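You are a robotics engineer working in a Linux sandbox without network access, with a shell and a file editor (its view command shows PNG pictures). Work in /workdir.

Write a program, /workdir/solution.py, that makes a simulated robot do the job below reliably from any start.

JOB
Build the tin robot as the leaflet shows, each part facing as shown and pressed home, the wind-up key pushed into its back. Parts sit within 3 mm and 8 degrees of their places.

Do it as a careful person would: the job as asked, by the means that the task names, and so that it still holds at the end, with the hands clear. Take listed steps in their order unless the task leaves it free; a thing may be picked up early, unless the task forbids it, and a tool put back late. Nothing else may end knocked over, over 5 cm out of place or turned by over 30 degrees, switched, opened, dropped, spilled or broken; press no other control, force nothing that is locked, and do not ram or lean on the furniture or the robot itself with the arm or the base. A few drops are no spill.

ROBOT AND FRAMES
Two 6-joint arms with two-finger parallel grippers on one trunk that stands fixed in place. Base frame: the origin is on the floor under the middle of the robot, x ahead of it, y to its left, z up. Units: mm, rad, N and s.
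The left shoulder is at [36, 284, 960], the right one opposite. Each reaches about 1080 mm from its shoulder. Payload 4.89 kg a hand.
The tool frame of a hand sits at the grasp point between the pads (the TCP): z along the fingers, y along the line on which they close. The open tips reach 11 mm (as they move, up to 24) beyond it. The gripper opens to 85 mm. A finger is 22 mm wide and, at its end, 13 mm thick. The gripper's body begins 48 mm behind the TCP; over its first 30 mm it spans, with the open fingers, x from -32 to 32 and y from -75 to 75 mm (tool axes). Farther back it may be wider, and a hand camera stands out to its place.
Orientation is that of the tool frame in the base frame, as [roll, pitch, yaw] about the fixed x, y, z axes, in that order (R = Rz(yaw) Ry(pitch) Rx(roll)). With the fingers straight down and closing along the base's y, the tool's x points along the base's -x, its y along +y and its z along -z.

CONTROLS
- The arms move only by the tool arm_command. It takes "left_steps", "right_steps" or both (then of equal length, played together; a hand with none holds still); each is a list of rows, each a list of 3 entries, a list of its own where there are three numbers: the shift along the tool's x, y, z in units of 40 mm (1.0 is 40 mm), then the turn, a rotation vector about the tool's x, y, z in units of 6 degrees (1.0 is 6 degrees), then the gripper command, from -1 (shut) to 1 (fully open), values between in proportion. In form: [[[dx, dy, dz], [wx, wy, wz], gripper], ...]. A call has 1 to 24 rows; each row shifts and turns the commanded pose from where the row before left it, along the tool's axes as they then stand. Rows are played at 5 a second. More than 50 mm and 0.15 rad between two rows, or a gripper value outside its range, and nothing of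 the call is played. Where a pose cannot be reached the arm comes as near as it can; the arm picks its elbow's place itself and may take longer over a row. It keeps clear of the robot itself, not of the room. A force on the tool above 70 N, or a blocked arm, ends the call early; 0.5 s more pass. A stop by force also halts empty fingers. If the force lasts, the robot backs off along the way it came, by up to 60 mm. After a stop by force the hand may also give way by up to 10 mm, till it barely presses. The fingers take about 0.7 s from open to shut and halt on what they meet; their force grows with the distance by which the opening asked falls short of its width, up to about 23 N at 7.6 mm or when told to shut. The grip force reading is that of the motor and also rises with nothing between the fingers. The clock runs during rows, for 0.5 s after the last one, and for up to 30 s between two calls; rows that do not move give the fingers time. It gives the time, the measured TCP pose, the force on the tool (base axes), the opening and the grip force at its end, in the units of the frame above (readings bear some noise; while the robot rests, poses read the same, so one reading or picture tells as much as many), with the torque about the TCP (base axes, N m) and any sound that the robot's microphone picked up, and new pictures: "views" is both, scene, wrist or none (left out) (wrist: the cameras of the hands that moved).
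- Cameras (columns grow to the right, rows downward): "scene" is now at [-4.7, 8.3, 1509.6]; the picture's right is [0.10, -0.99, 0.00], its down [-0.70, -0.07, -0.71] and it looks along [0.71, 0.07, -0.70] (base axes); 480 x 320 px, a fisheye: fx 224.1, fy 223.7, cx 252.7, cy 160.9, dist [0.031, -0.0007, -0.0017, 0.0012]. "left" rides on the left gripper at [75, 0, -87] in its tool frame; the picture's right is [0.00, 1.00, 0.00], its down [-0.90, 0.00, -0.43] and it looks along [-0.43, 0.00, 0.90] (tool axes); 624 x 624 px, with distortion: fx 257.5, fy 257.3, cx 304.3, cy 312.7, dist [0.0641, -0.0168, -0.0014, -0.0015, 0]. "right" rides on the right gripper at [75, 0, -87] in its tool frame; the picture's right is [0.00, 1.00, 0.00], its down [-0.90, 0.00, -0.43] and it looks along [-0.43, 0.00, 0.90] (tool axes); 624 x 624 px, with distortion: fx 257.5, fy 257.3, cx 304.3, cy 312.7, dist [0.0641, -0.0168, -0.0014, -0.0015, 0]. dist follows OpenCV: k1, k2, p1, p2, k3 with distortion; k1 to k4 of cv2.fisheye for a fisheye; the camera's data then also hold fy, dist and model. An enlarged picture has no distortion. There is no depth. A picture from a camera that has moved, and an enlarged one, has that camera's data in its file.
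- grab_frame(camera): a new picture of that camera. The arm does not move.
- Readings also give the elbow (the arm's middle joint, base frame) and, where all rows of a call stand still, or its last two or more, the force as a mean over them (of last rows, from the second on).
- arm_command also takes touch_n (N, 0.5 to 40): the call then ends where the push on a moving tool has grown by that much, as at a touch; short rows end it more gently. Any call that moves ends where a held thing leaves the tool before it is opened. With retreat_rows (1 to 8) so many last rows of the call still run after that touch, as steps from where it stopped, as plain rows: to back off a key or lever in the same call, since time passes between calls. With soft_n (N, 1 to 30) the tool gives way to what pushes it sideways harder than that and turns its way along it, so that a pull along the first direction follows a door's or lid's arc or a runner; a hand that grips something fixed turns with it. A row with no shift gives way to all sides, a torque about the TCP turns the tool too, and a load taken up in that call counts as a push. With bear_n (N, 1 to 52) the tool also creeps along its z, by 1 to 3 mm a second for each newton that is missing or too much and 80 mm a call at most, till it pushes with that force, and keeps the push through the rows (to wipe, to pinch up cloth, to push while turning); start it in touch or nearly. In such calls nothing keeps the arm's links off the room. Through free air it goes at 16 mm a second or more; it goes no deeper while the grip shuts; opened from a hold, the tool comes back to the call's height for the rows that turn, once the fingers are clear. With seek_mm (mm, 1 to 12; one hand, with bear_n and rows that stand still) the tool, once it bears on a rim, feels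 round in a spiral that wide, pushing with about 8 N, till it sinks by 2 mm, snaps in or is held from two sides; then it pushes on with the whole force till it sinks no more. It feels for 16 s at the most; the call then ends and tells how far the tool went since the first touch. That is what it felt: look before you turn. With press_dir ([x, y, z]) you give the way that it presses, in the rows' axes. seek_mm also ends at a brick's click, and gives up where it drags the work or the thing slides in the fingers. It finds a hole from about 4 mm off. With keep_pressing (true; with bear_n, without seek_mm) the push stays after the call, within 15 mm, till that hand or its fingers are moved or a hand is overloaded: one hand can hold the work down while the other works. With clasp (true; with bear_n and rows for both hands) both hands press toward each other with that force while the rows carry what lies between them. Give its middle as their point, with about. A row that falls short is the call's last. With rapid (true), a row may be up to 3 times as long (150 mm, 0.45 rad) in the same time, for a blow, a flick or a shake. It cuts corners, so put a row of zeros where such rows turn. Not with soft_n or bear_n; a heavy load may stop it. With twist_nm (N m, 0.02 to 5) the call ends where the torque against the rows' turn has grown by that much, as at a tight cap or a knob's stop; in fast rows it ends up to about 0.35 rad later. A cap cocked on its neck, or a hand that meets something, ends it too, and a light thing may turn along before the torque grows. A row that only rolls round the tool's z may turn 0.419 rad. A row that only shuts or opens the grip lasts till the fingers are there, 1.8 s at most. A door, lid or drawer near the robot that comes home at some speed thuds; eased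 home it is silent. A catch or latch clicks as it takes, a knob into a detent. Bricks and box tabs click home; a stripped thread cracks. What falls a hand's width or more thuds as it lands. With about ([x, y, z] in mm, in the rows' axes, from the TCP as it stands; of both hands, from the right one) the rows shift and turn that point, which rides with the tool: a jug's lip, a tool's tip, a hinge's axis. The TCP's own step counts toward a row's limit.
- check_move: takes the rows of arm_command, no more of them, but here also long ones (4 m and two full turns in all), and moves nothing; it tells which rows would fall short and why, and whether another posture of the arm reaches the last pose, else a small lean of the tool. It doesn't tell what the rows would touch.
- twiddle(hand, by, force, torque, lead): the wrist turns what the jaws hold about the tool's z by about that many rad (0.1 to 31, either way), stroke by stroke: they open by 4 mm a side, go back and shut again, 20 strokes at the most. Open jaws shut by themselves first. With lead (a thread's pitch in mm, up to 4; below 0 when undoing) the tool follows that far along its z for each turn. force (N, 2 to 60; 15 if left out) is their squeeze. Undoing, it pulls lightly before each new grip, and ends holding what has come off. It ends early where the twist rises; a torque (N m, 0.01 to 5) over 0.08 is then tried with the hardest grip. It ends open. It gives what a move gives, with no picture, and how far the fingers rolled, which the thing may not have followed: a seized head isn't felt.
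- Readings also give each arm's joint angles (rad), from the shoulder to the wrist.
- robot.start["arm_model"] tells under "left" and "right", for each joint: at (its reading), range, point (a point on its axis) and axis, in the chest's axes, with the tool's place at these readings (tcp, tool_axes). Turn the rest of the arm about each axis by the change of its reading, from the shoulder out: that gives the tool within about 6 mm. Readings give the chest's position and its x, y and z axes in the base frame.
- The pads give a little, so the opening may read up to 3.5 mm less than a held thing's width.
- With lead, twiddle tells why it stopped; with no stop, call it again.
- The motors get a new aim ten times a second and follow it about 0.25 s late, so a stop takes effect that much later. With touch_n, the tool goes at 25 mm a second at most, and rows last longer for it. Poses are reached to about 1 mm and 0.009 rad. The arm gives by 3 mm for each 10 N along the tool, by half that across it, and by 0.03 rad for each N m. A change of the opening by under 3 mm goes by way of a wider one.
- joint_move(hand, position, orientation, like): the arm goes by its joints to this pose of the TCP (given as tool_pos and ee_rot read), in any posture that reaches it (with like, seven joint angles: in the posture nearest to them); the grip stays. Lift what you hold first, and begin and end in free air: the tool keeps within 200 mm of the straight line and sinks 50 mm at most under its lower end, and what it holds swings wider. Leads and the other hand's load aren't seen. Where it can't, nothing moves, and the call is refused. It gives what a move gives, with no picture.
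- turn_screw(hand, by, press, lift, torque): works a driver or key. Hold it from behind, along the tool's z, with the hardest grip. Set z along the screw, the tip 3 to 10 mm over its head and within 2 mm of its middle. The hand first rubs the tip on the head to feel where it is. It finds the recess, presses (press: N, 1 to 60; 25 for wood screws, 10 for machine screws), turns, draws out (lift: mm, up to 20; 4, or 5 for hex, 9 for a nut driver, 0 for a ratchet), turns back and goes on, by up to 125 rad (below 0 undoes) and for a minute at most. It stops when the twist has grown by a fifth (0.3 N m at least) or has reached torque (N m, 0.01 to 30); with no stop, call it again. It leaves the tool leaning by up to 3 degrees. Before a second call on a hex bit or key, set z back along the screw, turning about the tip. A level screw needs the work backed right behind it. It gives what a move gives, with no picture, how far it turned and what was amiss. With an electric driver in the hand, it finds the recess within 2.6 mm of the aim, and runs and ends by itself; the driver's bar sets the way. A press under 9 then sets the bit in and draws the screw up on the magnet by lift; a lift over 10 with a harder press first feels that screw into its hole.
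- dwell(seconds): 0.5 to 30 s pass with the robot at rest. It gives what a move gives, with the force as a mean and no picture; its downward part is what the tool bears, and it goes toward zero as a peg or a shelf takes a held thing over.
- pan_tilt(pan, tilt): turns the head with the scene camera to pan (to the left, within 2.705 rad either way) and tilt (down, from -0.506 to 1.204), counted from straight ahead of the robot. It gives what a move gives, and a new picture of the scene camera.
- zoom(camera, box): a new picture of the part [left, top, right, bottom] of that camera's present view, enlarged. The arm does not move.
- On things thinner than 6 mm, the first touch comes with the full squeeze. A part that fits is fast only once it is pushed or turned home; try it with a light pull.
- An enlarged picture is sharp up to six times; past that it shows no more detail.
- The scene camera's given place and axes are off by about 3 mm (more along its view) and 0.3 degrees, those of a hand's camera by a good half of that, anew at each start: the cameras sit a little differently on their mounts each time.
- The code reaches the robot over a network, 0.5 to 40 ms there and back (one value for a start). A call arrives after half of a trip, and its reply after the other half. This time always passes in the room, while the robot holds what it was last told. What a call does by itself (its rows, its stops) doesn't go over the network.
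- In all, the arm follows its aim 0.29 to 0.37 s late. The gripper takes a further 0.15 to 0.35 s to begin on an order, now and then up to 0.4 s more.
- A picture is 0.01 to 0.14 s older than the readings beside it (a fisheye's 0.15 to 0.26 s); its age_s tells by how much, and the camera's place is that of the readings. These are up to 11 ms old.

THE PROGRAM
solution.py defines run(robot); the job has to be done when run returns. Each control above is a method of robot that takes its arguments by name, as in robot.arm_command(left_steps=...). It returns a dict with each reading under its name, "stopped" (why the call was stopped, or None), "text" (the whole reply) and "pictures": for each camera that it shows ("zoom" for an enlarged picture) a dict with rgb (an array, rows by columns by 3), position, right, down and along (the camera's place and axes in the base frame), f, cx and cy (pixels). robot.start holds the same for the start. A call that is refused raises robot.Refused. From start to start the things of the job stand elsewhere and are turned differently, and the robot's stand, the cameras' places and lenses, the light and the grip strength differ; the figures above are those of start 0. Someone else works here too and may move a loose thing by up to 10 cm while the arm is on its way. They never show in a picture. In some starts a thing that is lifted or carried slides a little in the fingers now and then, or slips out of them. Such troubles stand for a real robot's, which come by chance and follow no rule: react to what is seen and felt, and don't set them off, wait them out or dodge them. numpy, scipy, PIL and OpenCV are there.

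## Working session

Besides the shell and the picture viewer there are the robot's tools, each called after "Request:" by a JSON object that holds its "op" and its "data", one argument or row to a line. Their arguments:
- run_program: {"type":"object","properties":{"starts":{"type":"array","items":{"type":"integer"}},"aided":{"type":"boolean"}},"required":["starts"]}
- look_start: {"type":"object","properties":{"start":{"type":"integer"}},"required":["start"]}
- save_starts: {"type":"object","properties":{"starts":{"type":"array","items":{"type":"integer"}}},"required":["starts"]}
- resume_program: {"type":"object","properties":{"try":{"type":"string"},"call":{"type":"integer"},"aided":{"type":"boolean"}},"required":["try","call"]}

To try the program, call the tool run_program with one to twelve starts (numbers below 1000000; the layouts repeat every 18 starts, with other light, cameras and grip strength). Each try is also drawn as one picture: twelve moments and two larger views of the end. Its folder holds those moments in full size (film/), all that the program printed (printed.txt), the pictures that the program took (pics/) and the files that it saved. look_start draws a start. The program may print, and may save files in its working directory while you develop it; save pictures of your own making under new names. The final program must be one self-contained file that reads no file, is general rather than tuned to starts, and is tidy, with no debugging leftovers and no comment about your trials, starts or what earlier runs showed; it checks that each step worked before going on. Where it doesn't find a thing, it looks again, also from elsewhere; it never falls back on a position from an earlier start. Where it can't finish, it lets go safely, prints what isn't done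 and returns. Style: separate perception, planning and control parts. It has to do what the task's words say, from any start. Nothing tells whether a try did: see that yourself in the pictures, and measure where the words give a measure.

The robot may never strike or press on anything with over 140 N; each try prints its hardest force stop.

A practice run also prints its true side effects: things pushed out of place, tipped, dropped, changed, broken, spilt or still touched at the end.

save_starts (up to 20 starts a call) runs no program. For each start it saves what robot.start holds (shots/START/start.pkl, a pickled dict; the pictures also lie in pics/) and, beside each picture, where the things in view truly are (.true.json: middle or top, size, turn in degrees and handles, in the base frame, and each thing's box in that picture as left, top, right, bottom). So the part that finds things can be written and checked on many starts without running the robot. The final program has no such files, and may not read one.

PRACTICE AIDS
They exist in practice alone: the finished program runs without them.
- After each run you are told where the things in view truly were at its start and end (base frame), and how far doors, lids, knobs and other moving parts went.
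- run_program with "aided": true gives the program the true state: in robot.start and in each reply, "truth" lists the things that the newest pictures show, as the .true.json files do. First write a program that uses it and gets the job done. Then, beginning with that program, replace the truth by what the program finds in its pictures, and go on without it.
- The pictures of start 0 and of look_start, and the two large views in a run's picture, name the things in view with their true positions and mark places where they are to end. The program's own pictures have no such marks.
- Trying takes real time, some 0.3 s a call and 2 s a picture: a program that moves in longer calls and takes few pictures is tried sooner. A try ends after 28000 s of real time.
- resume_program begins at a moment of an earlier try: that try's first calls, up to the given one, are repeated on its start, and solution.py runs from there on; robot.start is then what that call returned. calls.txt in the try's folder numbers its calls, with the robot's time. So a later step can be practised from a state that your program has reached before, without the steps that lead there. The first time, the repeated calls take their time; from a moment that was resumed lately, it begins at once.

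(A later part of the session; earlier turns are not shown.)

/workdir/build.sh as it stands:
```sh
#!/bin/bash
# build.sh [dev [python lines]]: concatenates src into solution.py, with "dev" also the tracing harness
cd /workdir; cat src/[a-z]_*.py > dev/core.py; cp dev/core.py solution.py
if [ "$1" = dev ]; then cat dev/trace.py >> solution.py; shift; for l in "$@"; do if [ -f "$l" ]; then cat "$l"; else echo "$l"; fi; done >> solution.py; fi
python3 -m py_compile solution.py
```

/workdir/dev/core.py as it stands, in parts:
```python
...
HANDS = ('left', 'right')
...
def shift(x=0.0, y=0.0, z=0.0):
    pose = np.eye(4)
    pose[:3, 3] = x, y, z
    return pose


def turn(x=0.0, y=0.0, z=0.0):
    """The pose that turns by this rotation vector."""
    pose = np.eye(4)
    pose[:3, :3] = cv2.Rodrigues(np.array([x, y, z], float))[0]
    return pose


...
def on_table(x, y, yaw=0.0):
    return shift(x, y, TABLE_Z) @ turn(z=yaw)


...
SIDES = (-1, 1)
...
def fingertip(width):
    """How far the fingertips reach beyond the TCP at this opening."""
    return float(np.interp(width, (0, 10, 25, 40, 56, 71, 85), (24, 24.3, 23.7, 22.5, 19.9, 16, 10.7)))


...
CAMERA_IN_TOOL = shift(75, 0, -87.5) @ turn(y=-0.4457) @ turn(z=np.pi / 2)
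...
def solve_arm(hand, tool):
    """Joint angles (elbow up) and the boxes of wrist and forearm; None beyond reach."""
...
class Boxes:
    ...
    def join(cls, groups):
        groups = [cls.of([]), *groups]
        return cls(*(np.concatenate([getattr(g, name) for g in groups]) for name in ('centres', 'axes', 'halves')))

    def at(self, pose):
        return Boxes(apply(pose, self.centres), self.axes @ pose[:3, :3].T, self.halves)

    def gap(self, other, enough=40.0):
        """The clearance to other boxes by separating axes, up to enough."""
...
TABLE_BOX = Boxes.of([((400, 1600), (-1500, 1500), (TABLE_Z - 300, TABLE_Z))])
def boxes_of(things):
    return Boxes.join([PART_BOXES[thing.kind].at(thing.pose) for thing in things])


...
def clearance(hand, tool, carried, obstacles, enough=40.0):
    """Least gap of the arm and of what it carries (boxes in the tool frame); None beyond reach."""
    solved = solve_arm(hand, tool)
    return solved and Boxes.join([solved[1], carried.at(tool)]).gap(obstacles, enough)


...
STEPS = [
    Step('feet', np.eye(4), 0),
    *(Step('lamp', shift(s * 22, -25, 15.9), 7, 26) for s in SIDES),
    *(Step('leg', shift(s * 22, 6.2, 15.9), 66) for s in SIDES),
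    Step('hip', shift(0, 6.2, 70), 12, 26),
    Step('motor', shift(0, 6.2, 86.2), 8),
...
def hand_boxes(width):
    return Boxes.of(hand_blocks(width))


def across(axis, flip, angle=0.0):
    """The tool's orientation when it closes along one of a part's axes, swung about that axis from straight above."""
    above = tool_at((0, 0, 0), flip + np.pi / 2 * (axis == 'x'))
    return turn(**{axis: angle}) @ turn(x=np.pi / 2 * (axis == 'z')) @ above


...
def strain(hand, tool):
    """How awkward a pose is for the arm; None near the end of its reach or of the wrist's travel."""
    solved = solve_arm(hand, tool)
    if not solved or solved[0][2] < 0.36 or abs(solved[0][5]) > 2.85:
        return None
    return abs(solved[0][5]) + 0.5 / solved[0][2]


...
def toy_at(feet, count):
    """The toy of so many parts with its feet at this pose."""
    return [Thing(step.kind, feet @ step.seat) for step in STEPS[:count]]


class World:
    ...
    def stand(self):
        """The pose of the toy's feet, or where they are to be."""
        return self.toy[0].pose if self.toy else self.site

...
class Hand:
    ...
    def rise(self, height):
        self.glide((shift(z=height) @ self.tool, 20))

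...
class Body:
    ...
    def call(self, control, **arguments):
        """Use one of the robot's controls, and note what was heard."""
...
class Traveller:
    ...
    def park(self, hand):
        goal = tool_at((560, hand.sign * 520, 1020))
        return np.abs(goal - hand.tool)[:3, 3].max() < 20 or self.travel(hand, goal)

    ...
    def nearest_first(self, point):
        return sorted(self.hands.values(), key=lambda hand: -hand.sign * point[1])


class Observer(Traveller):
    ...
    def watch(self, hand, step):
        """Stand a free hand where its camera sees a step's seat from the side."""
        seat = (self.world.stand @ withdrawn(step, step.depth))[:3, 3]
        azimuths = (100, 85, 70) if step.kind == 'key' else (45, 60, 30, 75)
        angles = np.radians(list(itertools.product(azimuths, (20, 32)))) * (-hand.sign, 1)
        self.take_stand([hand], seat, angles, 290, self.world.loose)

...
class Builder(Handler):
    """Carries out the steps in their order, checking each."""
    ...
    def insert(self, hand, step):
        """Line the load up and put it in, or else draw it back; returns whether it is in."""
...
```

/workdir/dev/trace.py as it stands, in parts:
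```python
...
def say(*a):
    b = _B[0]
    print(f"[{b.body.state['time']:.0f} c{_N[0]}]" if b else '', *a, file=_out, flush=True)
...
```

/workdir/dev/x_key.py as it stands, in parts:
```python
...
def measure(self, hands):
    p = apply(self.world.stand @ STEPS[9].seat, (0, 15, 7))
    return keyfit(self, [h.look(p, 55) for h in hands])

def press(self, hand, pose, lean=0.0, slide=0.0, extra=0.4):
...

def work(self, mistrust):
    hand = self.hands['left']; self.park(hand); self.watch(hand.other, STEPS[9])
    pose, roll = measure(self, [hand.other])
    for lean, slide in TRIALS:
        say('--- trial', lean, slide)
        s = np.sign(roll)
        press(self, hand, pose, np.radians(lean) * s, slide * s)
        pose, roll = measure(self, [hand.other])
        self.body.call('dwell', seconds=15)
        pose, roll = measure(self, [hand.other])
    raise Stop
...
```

```bash
cd /workdir; python3 - <<'E'
s=open('dev/x_key.py').read()
s=s[:s.index('def work(self, mistrust):')]+'''
def experiment(self):
    hand = self.nearest_first(self.world.stand[:3, 3] + (0, 1, 0))[0]; self.park(hand); self.watch(hand.other, STEPS[9])
    pose, roll = measure(self, [hand.other])
    for lean, slide in TRIALS:
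        say('--- trial', lean, slide)
        s = np.sign(roll)
        press(self, hand, pose, np.radians(lean) * s, slide * s)
        pose, roll = measure(self, [hand.other])
        self.body.call('dwell', seconds=15)
        pose, roll = measure(self, [hand.other])
    hand.rise(60)
_ds = Builder.do_step
def do_step(self):
    _ds(self); n = len(self.world.toy)
    if n == 10: experiment(self)
    elif n > 10:
        hand = self.nearest_first(self.world.stand[:3, 3])[0]; self.watch(hand, STEPS[9]); measure(self, [hand])
Builder.do_step = do_step
TRIALS = [(0, 0), (0, 0), (0, 0), (3, 0), (3, 0), (-3, 0), (0, 2), (0, -2), (0, 0)]
'''
open('dev/x_key.py','w').write(s)
E
./build.sh dev TIME_CAP=3000 dev/x_key.py
```

```text
(no output)
```

Request:
{"op": "run_program", "data": {
  "starts": [10]
}}

```text
start 10: the program ran to its end; ended at 1009 s after 476 calls; force stops 0; side effects: none; picture: runs/035_start10/film.png
truly, at the start (base frame, mm): robot foot unit middle [784.0, -163.0, 781.0], turned -92.0 degrees; ribbed leg middle [979.0, 16.0, 767.0], turned 107.0 degrees; ribbed leg middle [719.0, -388.0, 767.0], turned 35.0 degrees; clockwork motor middle [639.0, -166.0, 762.0], turned -142.0 degrees; dial panel middle [827.0, -395.0, 761.0], turned -78.0 degrees; wind-up key middle [796.0, -282.0, 747.0], turned -83.0 degrees; neck collar middle [773.0, -439.0, 744.0], turned -71.0 degrees; toe lamp middle [858.0, -127.0, 747.0], turned 29.0 degrees; toe lamp middle [628.0, 46.0, 747.0], turned 0.0 degrees; hip block middle [817.0, 364.0, 752.0], turned -138.0 degrees; chest shell middle [713.0, -16.0, 771.0], turned -57.0 degrees; shoulder yoke middle [829.0, 60.0, 765.0], turned 92.0 degrees; claw arm middle [788.0, 239.0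, 752.0], turned -163.0 degrees; claw arm middle [951.0, -387.0, 752.0], turned 114.0 degrees; robot head middle [910.0, -283.0, 761.0], turned -170.0 degrees; head beacon middle [664.0, -333.0, 749.0], turned -69.0 degrees
truly, at the end (base frame, mm): robot foot unit middle [719.0, -45.0, 781.0], turned -90.0 degrees; ribbed leg middle [725.0, -67.0, 783.0], turned 170.0 degrees; ribbed leg middle [725.0, -23.0, 783.0], turned 125.0 degrees; clockwork motor middle [725.0, -45.0, 848.0], turned -90.0 degrees; dial panel middle [692.0, -45.0, 859.0], turned -90.0 degrees; wind-up key middle [751.0, -45.0, 855.0], turned -89.0 degrees; neck collar middle [726.0, -46.0, 901.0], turned 30.0 degrees; toe lamp middle [694.0, -67.0, 763.0], turned 23.0 degrees; toe lamp middle [694.0, -23.0, 763.0], turned -29.0 degrees; hip block middle [724.0, -45.0, 822.0], turned -90.0 degrees; chest shell middle [722.0, -45.0, 857.0], turned -90.0 degrees; shoulder yoke middle [725.0, -45.0, 892.0], turned -90.0 degrees; claw arm middle [699.0, 7.0, 884.0], turned -90.0 degrees; claw arm middle [699.0, -97.0, 884.0], turned -90.0 degrees; robot head middle [725.0, -45.0, 927.0], turned -90.0 degrees; head beacon middle [725.0, -45.0, 951.0], turned 39.0 degrees
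Not fitted: nothing.
Fitted, but in doubt: nothing.
parts 18 time 1008.5 calls 476 cpu 90
```

```bash
cd /workdir; grep -E "KEY|trial|pressed|== state 1|TROUBLE|SLIP" runs/035_start10/trace.txt | sed 's/toy \[.*//' | cut -c1-200
```

```text
[133 c61] == state 1 lamp call 61 cpu 24
[438 c226] KEY [66] 0.61/194 [-0.   0.1 -1.1] r[-2.9 -2.1  0.3] 
[438 c226] --- trial 0 0
[451 c231] pressed touch [ 0.1  0.1 -0.1] r[ 0.2 -0.1  0. ] [0.7 0.8 1.6]
[451 c232] KEY [67] 0.63/111 [-0.7  0.1 -0.8] r[-3.4 -0.5 -0.3] 
[454 c234] KEY [68] 0.61/195 [-0.5  0.2 -0.8] r[-3.  -0.1  0.4] 
[454 c236] KEY [69] 0.61/195 [ 0.2  0.1 -1.1] r[-3.1 -0.1  0.2] 
[454 c236] --- trial 0 0
[480 c241] pressed None [-1.   0.2  0.1] r[ 0.1 -0.  -0. ] [0.3 0.2 1.6]
[480 c242] KEY [70] 0.63/113 [ 0.2 -0.  -1.1] r[-4.6 -0.2 -0.1] 
[483 c244] KEY [71] 0.62/195 [ 0.3  0.1 -1.1] r[-3.1 -0.5  0.4] 
[483 c246] KEY [72] 0.62/195 [ 0.2  0.1 -1.1] r[-2.9 -0.4  0.4] 
[483 c246] --- trial 0 0
[507 c249] pressed None [-0.2  0.1  0. ] r[ 0.  -0.1 -0. ] [ 0.8 -0.1  1.5]
[507 c250] KEY [73] 0.63/111 [ 0.2 -0.  -1.2] r[-4.5 -0.3 -0.2] 
[510 c252] KEY [74] 0.62/194 [-0.2  0.2 -0.9] r[-3.   0.1  0.5] 
[510 c254] KEY [75] 0.62/195 [-1.   0.3 -0.6] r[-3.1  0.2  0.2] 
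[510 c254] --- trial 3 0
[534 c257] pressed None [ 0.2  1.  -0.2] r[ 0.  -0.2 -0. ] [ 0.5 -0.1 -0.1]
[534 c258] KEY [76] 0.61/110 [-0.7  0.4 -0.7] r[-3.3  3.3  0.5] 
[537 c260] KEY [77] 0.57/196 [ 0.5 -0.1 -1. ] r[-3.3  4.   0. ] 
[537 c262] KEY [78] 0.57/196 [ 0.7 -0.1 -0.9] r[-3.2  3.9  0.1] 
[537 c262] --- trial 3 0
[563 c267] pressed None [-0.2 -0.1  0.2] r[0.1 0.2 0.3] [0.3 0.3 1.7]
[563 c268] KEY [79] 0.60/118 [ 0.3  0.2 -1.1] r[-4.3  3.4  0.5] 
[567 c270] KEY [80] 0.56/196 [ 0.4 -0.1 -0.6] r[-3.2  4.1  0.1] 
[567 c272] KEY [81] 0.56/196 [-0.  -0.  -0.7] r[-3.4  3.9 -0. ] 
[567 c272] --- trial -3 0
[591 c275] pressed None [ 0.1 -1.   0.5] r[ 0.1 -0.1 -0.1] [ 0.5 -0.7  2.3]
[591 c276] KEY [82] 0.63/108 [-0.1 -0.1 -1.1] r[-4.2 -3.7  0.4] 
[594 c278] KEY [83] 0.63/196 [-0.9  0.3 -0.7] r[-2.9 -3.3  1.1] 
[594 c280] KEY [84] 0.63/196 [-1.4  0.4 -0.6] r[-2.8 -3.4  1.3] 
[594 c280] --- trial 0 2
[619 c285] pressed None [-0.2  0.6 -0.1] r[ 0.   0.2 -0. ] [-0.8  0.6  0.5]
[621 c287] KEY [85] 0.63/101 [-0.2  0.4 -1. ] r[-2.8 -0.9  1.2] 
[624 c289] KEY [86] 0.62/194 [-0.7  0.3 -0.8] r[-2.9 -1.1  0.7] 
[624 c291] KEY [87] 0.62/194 [ 0.7  0.  -1.3] r[-3.  -1.2  1. ] 
[624 c291] --- trial 0 -2
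[648 c294] pressed None [-0.2  0.1  0.1] r[-0.1  0.3 -0. ] [ 0.2 -0.1  1.5]
[649 c296] KEY [88] 0.64/113 [-1.2  0.8 -0.7] r[-4.2  0.   0.3] 
[653 c298] KEY [89] 0.62/195 [ 0.2  0.1 -1.1] r[-2.9 -0.2 -0.3] 
[653 c300] KEY [90] 0.62/195 [ 0.1  0.2 -1. ] r[-3.  -0.3 -0.4] 
[653 c300] --- trial 0 0
[677 c305] pressed None [-0.2  0.4  0.2] r[ 0.5 -0.3 -0. ] [0.5 0.  1.1]
[677 c306] KEY [91] 0.64/111 [-0.9  0.5 -0.8] r[-4.2 -0.6 -0.2] 
[681 c308] KEY [92] 0.61/195 [ 0.2  0.2 -1. ] r[-3.  -0.4 -0.2] 
[681 c310] KEY [93] 0.63/195 [ 0.2  0.2 -1. ] r[-2.9 -0.4 -0.3] 
[699 c311] == state 10 yoke call 311 cpu 66
[739 c330] KEY [98] 0.68/196 [ 1.5  0.7 -0.6] r[-3.1 -0.2 -0.3] 
[739 c330] == state 11 arm call 330 cpu 69
[773 c349] KEY [103] 0.67/196 [ 2.   0.7 -0.5] r[-3.2 -0.3 -0.2] 
[773 c349] == state 12 arm call 349 cpu 71
[819 c372] KEY [108] 0.67/194 [ 1.   0.7 -0.9] r[-3.  -0.6 -0.5] 
[819 c372] == state 13 collar call 372 cpu 74
[853 c391] KEY [113] 0.67/195 [ 0.9  0.6 -1.1] r[-2.9 -0.8 -0.5] 
[853 c391] == state 14 head call 391 cpu 77
[890 c413] KEY [118] 0.64/197 [ 0.8  0.8 -1.1] r[-3.1 -3.9 -0.4] 
[890 c413] == state 15 beacon call 413 cpu 80
[928 c434] KEY [123] 0.56/204 [ 2.1  1.  -0.5] r[ -3.6 -11.2   0.3] 
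[928 c434] == state 16 aerial call 434 cpu 82
[959 c451] KEY [128] 0.54/204 [ 0.7  0.7 -0.9] r[ -3.4 -11.2   0. ] 
[959 c451] == state 17 aerial call 451 cpu 84
[994 c470] KEY [133] 0.55/203 [ 0.7  0.8 -0.9] r[ -3.3 -11.1   0.6] 
```

```bash
cd /workdir; cat > dev/t_level.py <<'E'
import sys; sys.path.insert(0,'/workdir/dev')
from core import *
np.set_printoptions(precision=2,suppress=True,linewidth=200)
w=30
for X,Y,a in ((660,0,0),(660,60,0),(730,60,0),(730,-60,0),(700,0,0),(740,70,.1),(740,70,-.1)):
    stand=on_table(X,Y,-np.pi/2+a); toy=toy_at(stand,18); others=[t for t in toy if t.kind!='key']
    for h,sg in (('left',1),('right',-1)):
      for flip in (0,np.pi):
        tool=stand@STEPS[9].seat@shift(-sg*14,32,7)@turn(y=-sg*np.pi/2)@turn(z=flip)@shift(z=-fingertip(w))
        cam=(tool@CAMERA_IN_TOOL)[:3,3]
        s=solve_arm(h,tool); s2=solve_arm(h,tool@shift(z=-110))
        print(X,Y,h,round(flip),'z',tool[:3,2],'cam',cam.round(),s and s[0],s2 and s2[0], 'toy',round(float(min(hand_boxes(w).at(shift(z=z)@tool@shift(z=-d)).gap(boxes_of(others)) for z in (0,-13) for d in range(0,130,6))),1), 'table', s and round(clearance(h,shift(z=-13)@tool,hand_boxes(w),TABLE_BOX,200),1), s and round(s[1].gap(TABLE_BOX,200)))
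E
python3 dev/t_level.py | cut -c1-260
```

```text
660 0 left 0 z [-0.  1.  0.] cam [724. -97. 931.] None None toy -11.0 table None None
660 0 left 3 z [-0.  1.  0.] cam [724. -97. 781.] None None toy -11.0 table None None
660 0 right 0 z [ 0. -1.  0.] cam [724.  97. 781.] None None toy -11.0 table None None
660 0 right 3 z [ 0. -1.  0.] cam [724.  97. 931.] None None toy -11.0 table None None
660 60 left 0 z [-0.  1.  0.] cam [724. -37. 931.] None None toy -11.0 table None None
660 60 left 3 z [-0.  1.  0.] cam [724. -37. 781.] None None toy -11.0 table None None
660 60 right 0 z [ 0. -1.  0.] cam [724. 157. 781.] None None toy -11.0 table None None
660 60 right 3 z [ 0. -1.  0.] cam [724. 157. 931.] None None toy -11.0 table None None
730 60 left 0 z [-0.  1.  0.] cam [794. -37. 931.] None None toy -11.0 table None None
730 60 left 3 z [-0.  1.  0.] cam [794. -37. 781.] None None toy -11.0 table None None
730 60 right 0 z [ 0. -1.  0.] cam [794. 157. 781.] None None toy -11.0 table None None
730 60 right 3 z [ 0. -1.  0.] cam [794. 157. 931.] None None toy -11.0 table None None
730 -60 left 0 z [-0.  1.  0.] cam [ 794. -157.  931.] None None toy -11.0 table None None
730 -60 left 3 z [-0.  1.  0.] cam [ 794. -157.  781.] None None toy -11.0 table None None
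730 -60 right 0 z [ 0. -1.  0.] cam [794.  37. 781.] None None toy -11.0 table None None
730 -60 right 3 z [ 0. -1.  0.] cam [794.  37. 931.] None None toy -11.0 table None None
700 0 left 0 z [-0.  1.  0.] cam [764. -97. 931.] None None toy -11.0 table None None
700 0 left 3 z [-0.  1.  0.] cam [764. -97. 781.] None None toy -11.0 table None None
700 0 right 0 z [ 0. -1.  0.] cam [764.  97. 781.] None None toy -11.0 table None None
700 0 right 3 z [ 0. -1.  0.] cam [764.  97. 931.] None None toy -11.0 table None None
740 70 left 0 z [-0.1  1.   0. ] cam [813. -20. 931.] None None toy -11.0 table None None
740 70 left 3 z [-0.1  1.   0. ] cam [813. -20. 781.] None None toy -11.0 table None None
740 70 right 0 z [ 0.1 -1.   0. ] cam [794. 173. 781.] None None toy -11.0 table None None
740 70 right 3 z [ 0.1 -1.   0. ] cam [794. 173. 931.] None None toy -11.0 table None None
740 70 left 0 z [0.1 1.  0. ] cam [794. -33. 931.] None None toy -11.0 table None None
740 70 left 3 z [0.1 1.  0. ] cam [794. -33. 781.] None None toy -11.0 table None None
740 70 right 0 z [-0.1 -1.   0. ] cam [813. 160. 781.] None None toy -11.0 table None None
740 70 right 3 z [-0.1 -1.   0. ] cam [813. 160. 931.] None None toy -11.0 table None None
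```

```bash
cd /workdir; sed -i 's/shift(-sg\*14,32,7)@turn(y=-sg\*np.pi\/2)/shift(sg*14,32,7)@turn(y=sg*np.pi\/2)/; s/for flip in (0,np.pi)/for flip in (np.pi\/2,-np.pi\/2)/' dev/t_level.py; python3 dev/t_level.py | cut -c1-260
```

```text
660 0 left 2 z [ 0. -1.  0.] cam [799.  97. 856.] None None toy 11.1 table None None
660 0 left -2 z [ 0. -1.  0.] cam [649.  97. 856.] None None toy 11.1 table None None
660 0 right 2 z [-0.  1.  0.] cam [799. -97. 856.] None None toy 11.1 table None None
660 0 right -2 z [-0.  1.  0.] cam [649. -97. 856.] None None toy 11.1 table None None
660 60 left 2 z [ 0. -1.  0.] cam [799. 157. 856.] None None toy 11.1 table None None
660 60 left -2 z [ 0. -1.  0.] cam [649. 157. 856.] None None toy 11.1 table None None
660 60 right 2 z [-0.  1.  0.] cam [799. -37. 856.] None None toy 11.1 table None None
660 60 right -2 z [-0.  1.  0.] cam [649. -37. 856.] None None toy 11.1 table None None
730 60 left 2 z [ 0. -1.  0.] cam [869. 157. 856.] None None toy 11.1 table None None
730 60 left -2 z [ 0. -1.  0.] cam [719. 157. 856.] None None toy 11.1 table None None
730 60 right 2 z [-0.  1.  0.] cam [869. -37. 856.] None None toy 11.1 table None None
730 60 right -2 z [-0.  1.  0.] cam [719. -37. 856.] None None toy 11.1 table None None
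730 -60 left 2 z [ 0. -1.  0.] cam [869.  37. 856.] None None toy 11.1 table None None
730 -60 left -2 z [ 0. -1.  0.] cam [719.  37. 856.] None None toy 11.1 table None None
730 -60 right 2 z [-0.  1.  0.] cam [ 869. -157.  856.] None None toy 11.1 table None None
730 -60 right -2 z [-0.  1.  0.] cam [ 719. -157.  856.] None None toy 11.1 table None None
700 0 left 2 z [ 0. -1.  0.] cam [839.  97. 856.] None None toy 11.1 table None None
700 0 left -2 z [ 0. -1.  0.] cam [689.  97. 856.] None None toy 11.1 table None None
700 0 right 2 z [-0.  1.  0.] cam [839. -97. 856.] None None toy 11.1 table None None
700 0 right -2 z [-0.  1.  0.] cam [689. -97. 856.] None None toy 11.1 table None None
740 70 left 2 z [ 0.1 -1.   0. ] cam [868. 180. 856.] None None toy 11.1 table None None
740 70 left -2 z [ 0.1 -1.   0. ] cam [719. 165. 856.] None None toy 11.1 table None None
740 70 right 2 z [-0.1  1.   0. ] cam [888. -12. 856.] None None toy 11.1 table None None
740 70 right -2 z [-0.1  1.   0. ] cam [738. -27. 856.] None None toy 11.1 table None None
740 70 left 2 z [-0.1 -1.   0. ] cam [888. 152. 856.] None None toy 11.1 table None None
740 70 left -2 z [-0.1 -1.   0. ] cam [738. 167. 856.] None None toy 11.1 table None None
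740 70 right 2 z [0.1 1.  0. ] cam [868. -40. 856.] None None toy 11.1 table None None
740 70 right -2 z [0.1 1.  0. ] cam [719. -25. 856.] None None toy 11.1 table None None
```

```bash
cd /workdir; cat > dev/t_level.py <<'E'
import sys; sys.path.insert(0,'/workdir/dev')
from core import *
np.set_printoptions(precision=2,suppress=True,linewidth=200)
w=16
sites=[(660,0,0),(660,60,0),(700,0,0),(730,60,0),(730,0,0),(730,-60,0),(738,0,.05),(738,0,-.05)]
for flip in (0,np.pi):
  for psi in (0,15,25,35,45):
    for tilt in (4,8,12,20,30):
      row=[]
      for X,Y,a in sites:
        stand=on_table(X,Y,-np.pi/2+a); toy=toy_at(stand,18); others=[t for t in toy if t.kind!='key']
        best=None
        for h,sg in itertools.product(HANDS,SIDES):
          way=turn(z=sg*np.radians(psi))@across('x',flip,-np.radians(tilt))
          edge=np.sign(way[2,0])
          tool=stand@STEPS[9].seat@shift(0,27,9)@way@shift(11*edge,0,-fingertip(w))
          st=[strain(h,tool@shift(z=-d)) for d in (0,60)]
          if None in st: continue
          c=min(hand_boxes(w).at(shift(z=-3)@tool@shift(z=-d)).gap(boxes_of(others)) for d in range(0,130,10))
          if best is None or c>best[0]: best=(c,h[0],sg)
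        row.append('   -    ' if best is None else f'{best[0]:5.1f}{best[1]}{best[2]:+d}')
      print(round(flip),psi,tilt,' '.join(row), tool[:3,2])
E
python3 dev/t_level.py | cut -c1-260
```

```text
0 0 4  -5.2l-1  -5.2l-1  -5.2l-1  -5.2l-1  -5.2l-1  -5.2r-1  -5.2l-1  -5.2l-1 [-0.07  0.   -1.  ]
0 0 8  -1.9l-1  -1.9l-1  -1.9l-1  -1.9l-1  -1.9l-1  -1.9r-1  -1.9l-1  -1.9r-1 [-0.14  0.01 -0.99]
0 0 12  -1.9l-1  -1.9l-1  -1.9l-1  -1.9l-1    -      -1.9r-1    -        -     [-0.21  0.01 -0.98]
0 0 20   6.3l-1   6.3l-1    -        -        -        -        -        -     [-0.34  0.02 -0.94]
0 0 30    -        -        -        -        -        -        -        -     [-0.5   0.02 -0.87]
0 15 4 -14.0l-1 -14.0l-1 -14.0l-1 -14.0l-1 -14.0l-1 -14.0l+1 -14.0l-1 -14.0l-1 [-0.07 -0.01 -1.  ]
0 15 8  -9.5l-1  -9.5l-1  -9.5l-1  -9.5l-1  -9.5l-1  -9.5r-1  -9.5l+1  -9.5r-1 [-0.14 -0.03 -0.99]
0 15 12  -4.5l-1  -4.5l-1  -4.5l-1  -4.5l-1    -      -4.5r-1    -        -     [-0.2  -0.04 -0.98]
0 15 20   2.1l+1   2.1l+1    -        -        -        -        -        -     [-0.33 -0.07 -0.94]
0 15 30    -       3.7l+1    -        -        -        -        -        -     [-0.49 -0.11 -0.87]
0 25 4 -14.0l-1 -14.0l-1 -14.0l-1 -14.0l-1 -14.0l-1 -14.0r-1 -14.0l-1 -14.0l-1 [-0.06 -0.03 -1.  ]
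0 25 8 -10.3l-1 -10.3l-1 -10.3l-1 -10.3l-1 -10.3l-1 -10.3r-1 -10.3r-1 -10.3r-1 [-0.13 -0.05 -0.99]
0 25 12  -8.0l-1  -8.0l+1  -8.0l-1  -8.0l+1  -8.0l+1  -8.0r-1    -        -     [-0.19 -0.08 -0.98]
0 25 20  -0.1l+1  -0.1l+1    -        -        -        -        -        -     [-0.32 -0.13 -0.94]
0 25 30    -       1.4l+1    -        -        -        -        -        -     [-0.46 -0.19 -0.87]
0 35 4 -13.1l-1 -13.1l-1 -13.1l-1 -13.1l-1 -13.1l-1 -13.1r-1 -13.1l+1 -13.1l+1 [-0.06 -0.04 -1.  ]
0 35 8 -11.3l-1 -11.3l-1 -11.3l-1 -11.3l-1 -11.3l-1 -11.3r-1 -11.3l+1 -11.3r-1 [-0.12 -0.07 -0.99]
0 35 12  -9.5l-1  -9.5l-1  -9.5l-1  -9.5l-1  -9.5l+1  -9.5r-1  -9.5l+1  -9.5r-1 [-0.18 -0.11 -0.98]
0 35 20  -4.7l+1  -4.7l+1  -4.7l+1  -4.7l+1    -      -4.7r-1    -        -     [-0.29 -0.18 -0.94]
0 35 30  -0.2r-1  -0.2r-1    -        -        -        -        -        -     [-0.42 -0.27 -0.87]
0 45 4 -21.6l+1 -21.6l+1 -21.6l+1 -21.6l+1 -21.6l+1 -21.6l+1 -21.6l+1 -21.6l-1 [-0.05 -0.05 -1.  ]
0 45 8 -15.7l+1 -15.7l+1 -15.7l+1 -15.7l+1 -15.7l+1 -15.7l+1 -15.7l+1 -15.7l+1 [-0.1  -0.09 -0.99]
0 45 12 -11.0l-1 -11.0l-1 -11.0l-1 -11.0l-1 -11.0l+1 -11.0r-1 -11.0l+1 -11.0l+1 [-0.15 -0.14 -0.98]
0 45 20  -7.2l+1  -7.2l-1  -7.2l+1  -7.2l+1  -7.2l+1  -7.2r-1  -7.2l+1  -7.2r-1 [-0.25 -0.23 -0.94]
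0 45 30  -0.8l+1  -0.8l+1  -0.8l+1  -0.8l+1    -      -0.8r-1    -        -     [-0.37 -0.34 -0.87]
3 0 4  -5.2l-1  -5.2l-1  -5.2l-1    -      -5.2l-1    -      -5.2l-1  -5.2l-1 [-0.07  0.   -1.  ]
3 0 8  -2.9l-1  -2.9l-1  -2.9l-1    -      -2.9l-1    -      -2.9l-1  -2.9r-1 [-0.14  0.01 -0.99]
3 0 12   3.5l-1   3.5l-1   3.5l-1    -        -        -        -        -     [-0.21  0.01 -0.98]
3 0 20   6.8l-1    -        -        -        -        -        -        -     [-0.34  0.02 -0.94]
3 0 30    -        -        -        -        -        -        -        -     [-0.5   0.02 -0.87]
3 15 4 -11.7l+1 -11.7l+1 -11.7l+1 -11.7l+1 -11.7l+1 -11.7l+1 -11.7r-1 -11.7l+1 [-0.07 -0.01 -1.  ]
3 15 8  -8.1l+1  -8.1l+1  -8.1l+1  -8.1l+1  -8.1l+1  -8.1r-1  -8.1l+1  -8.1r-1 [-0.14 -0.03 -0.99]
3 15 12  -2.6l+1  -2.6l+1  -2.6l+1  -2.6l+1    -      -2.6r-1    -        -     [-0.2  -0.04 -0.98]
3 15 20   2.1l+1   2.1l+1    -        -        -        -        -        -     [-0.33 -0.07 -0.94]
3 15 30    -       3.7l+1    -        -        -        -        -        -     [-0.49 -0.11 -0.87]
3 25 4 -12.2l+1 -12.2l+1 -12.2l+1 -12.2l+1 -12.2l+1 -12.2l+1 -12.2l+1 -12.2r-1 [-0.06 -0.03 -1.  ]
3 25 8 -10.3l+1 -10.3l+1 -10.3l+1 -10.3l+1 -10.3l+1 -10.3r-1 -10.3r-1 -10.3r-1 [-0.13 -0.05 -0.99]
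3 25 12  -8.0l+1  -8.0l+1  -8.0l+1  -8.0l+1  -8.0l+1  -8.0r-1    -        -     [-0.19 -0.08 -0.98]
3 25 20  -0.1l+1  -0.1l+1    -        -        -        -        -        -     [-0.32 -0.13 -0.94]
3 25 30    -       1.4l+1    -        -        -        -        -        -     [-0.46 -0.19 -0.87]
3 35 4 -13.1l+1 -13.1l+1 -13.1l+1 -13.1l+1 -13.1l+1 -13.1l+1 -13.1l+1 -13.1l+1 [-0.06 -0.04 -1.  ]
3 35 8 -11.3l+1 -11.3l+1 -11.3l+1 -11.3l-1 -11.3l+1 -11.3r-1 -11.3l+1 -11.3r-1 [-0.12 -0.07 -0.99]
3 35 12  -9.5l+1  -9.5l+1  -9.5l+1  -9.5l+1  -9.5l+1  -9.5r-1  -9.5l+1  -9.5r-1 [-0.18 -0.11 -0.98]
3 35 20  -4.7l+1  -4.7l+1  -4.7l+1  -4.7l+1    -      -4.7r-1    -        -     [-0.29 -0.18 -0.94]
3 35 30  -0.2l+1  -0.2l+1    -        -        -        -        -        -     [-0.42 -0.27 -0.87]
3 45 4 -21.6l+1 -21.6l+1 -21.6l+1 -21.6l+1 -21.6l+1 -21.6l+1 -21.6l+1 -21.6l-1 [-0.05 -0.05 -1.  ]
3 45 8 -15.7l+1 -15.7l+1 -15.7l+1 -15.7l+1 -15.7l+1 -15.7l+1 -15.7l+1 -15.7l+1 [-0.1  -0.09 -0.99]
3 45 12 -11.0l-1 -11.0l-1 -11.0l-1 -11.0l-1 -11.0l+1 -11.0r-1 -11.0l+1 -11.0l+1 [-0.15 -0.14 -0.98]
3 45 20  -7.2l+1  -7.2l-1  -7.2l+1  -7.2l+1  -7.2l+1  -7.2r-1  -7.2l+1  -7.2r-1 [-0.25 -0.23 -0.94]
3 45 30  -0.8l+1  -0.8l+1  -0.8l+1  -0.8l+1    -      -0.8r-1    -        -     [-0.37 -0.34 -0.87]
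```

```bash
cd /workdir; cat > dev/t_level.py <<'E'
import sys; sys.path.insert(0,'/workdir/dev')
from core import *
np.set_printoptions(precision=2,suppress=True,linewidth=200)
sites=[(660,0,0),(660,60,0),(660,-60,0),(700,0,0),(730,60,0),(730,0,0),(730,-60,0),(745,0,.1),(745,0,-.1),(745,-80,.1),(745,-80,-.1)]
for flip in (0,np.pi):
  for tilt in (25,35,45,55):
    for bow in SIDES:
      row=[]; h='left'; sg=1
      for X,Y,a in sites:
        stand=on_table(X,Y,-np.pi/2+a); toy=toy_at(stand,18); others=[t for t in toy if t.kind!='key']
        way=turn(y=-sg*np.radians(tilt))@across('x',flip)
        edge=np.sign(way[2,1])
        tool=stand@STEPS[9].seat@shift(14*bow,34,7)@way@shift(0,13*edge,-fingertip(0))
        st=[strain(h,shift(z=12)@tool@shift(z=-d)) for d in (0,80)]
        if None in st: row.append('    -    '); continue
        c=min(hand_boxes(0).at(shift(z=z)@tool@shift(z=-d)).gap(boxes_of(others)) for d in range(0,130,10) for z in (-3,12))
        row.append(f'{c:5.1f}/{st[0]:.1f}')
      print(round(flip),tilt,bow,' '.join(row), tool[:3,2])
E
python3 dev/t_level.py | cut -c1-260
```

```text
0 25 -1   6.6/0.6   6.6/0.5   6.6/0.8   6.6/0.7   6.6/0.6   6.6/0.7   6.6/0.8   6.6/0.8   6.6/0.7   6.6/1.0   6.6/0.9 [-0.04 -0.42 -0.91]
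0 25 1 -18.8/0.7 -18.8/0.6 -18.8/0.8 -18.8/0.7 -18.8/0.6 -18.8/0.8 -18.8/0.9 -18.8/0.9 -18.8/0.7 -18.8/1.1 -18.8/1.0 [-0.04 -0.42 -0.91]
0 35 -1   7.7/0.6   7.7/0.5   7.7/0.7   7.7/0.6   7.7/0.5   7.7/0.6   7.7/0.8   7.7/0.7   7.7/0.6   7.7/0.9   7.7/0.8 [-0.06 -0.57 -0.82]
0 35 1  -2.3/0.6  -2.3/0.5  -2.3/0.8  -2.3/0.7  -2.3/0.6  -2.3/0.7  -2.3/0.8  -2.3/0.8  -2.3/0.6  -2.3/1.0  -2.3/0.9 [-0.06 -0.57 -0.82]
0 45 -1   7.7/0.5   7.7/0.4   7.7/0.7   7.7/0.6   7.7/0.4   7.7/0.6   7.7/0.7   7.7/0.7   7.7/0.5   7.7/0.9   7.7/0.7 [-0.07 -0.7  -0.71]
0 45 1   4.6/0.6   4.6/0.5   4.6/0.7   4.6/0.6   4.6/0.5   4.6/0.6   4.6/0.8   4.6/0.8   4.6/0.6   4.6/0.9   4.6/0.8 [-0.07 -0.7  -0.71]
0 55 -1  10.7/0.5  10.7/0.3  10.7/0.6  10.7/0.5  10.7/0.4  10.7/0.5  10.7/0.7  10.7/0.7  10.7/0.5  10.7/0.9  10.7/0.6 [-0.08 -0.82 -0.57]
0 55 1   4.4/0.6   4.4/0.4   4.4/0.7   4.4/0.6   4.4/0.4   4.4/0.6   4.4/0.8   4.4/0.8   4.4/0.5   4.4/1.0   4.4/0.7 [-0.08 -0.82 -0.57]
3 25 -1     -         -       7.3/3.2     -         -         -         -       7.3/3.3     -       7.3/3.2     -     [-0.04 -0.42 -0.91]
3 25 1     -         -      -4.5/3.2     -         -         -      -4.5/3.3  -4.5/3.3     -      -4.5/3.3     -     [-0.04 -0.42 -0.91]
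3 35 -1     -         -         -         -         -         -         -         -         -       7.7/3.2     -     [-0.06 -0.57 -0.82]
3 35 1     -         -      -1.3/3.2     -         -         -         -      -1.3/3.2     -      -1.3/3.2     -     [-0.06 -0.57 -0.82]
3 45 -1     -         -         -         -         -         -         -         -         -       7.7/3.1     -     [-0.07 -0.7  -0.71]
3 45 1     -         -         -         -         -         -         -         -         -       4.6/3.1     -     [-0.07 -0.7  -0.71]
3 55 -1     -         -         -         -         -         -         -         -         -      10.7/3.1     -     [-0.08 -0.82 -0.57]
3 55 1     -         -         -         -         -         -         -         -         -       4.4/3.1     -     [-0.08 -0.82 -0.57]
```

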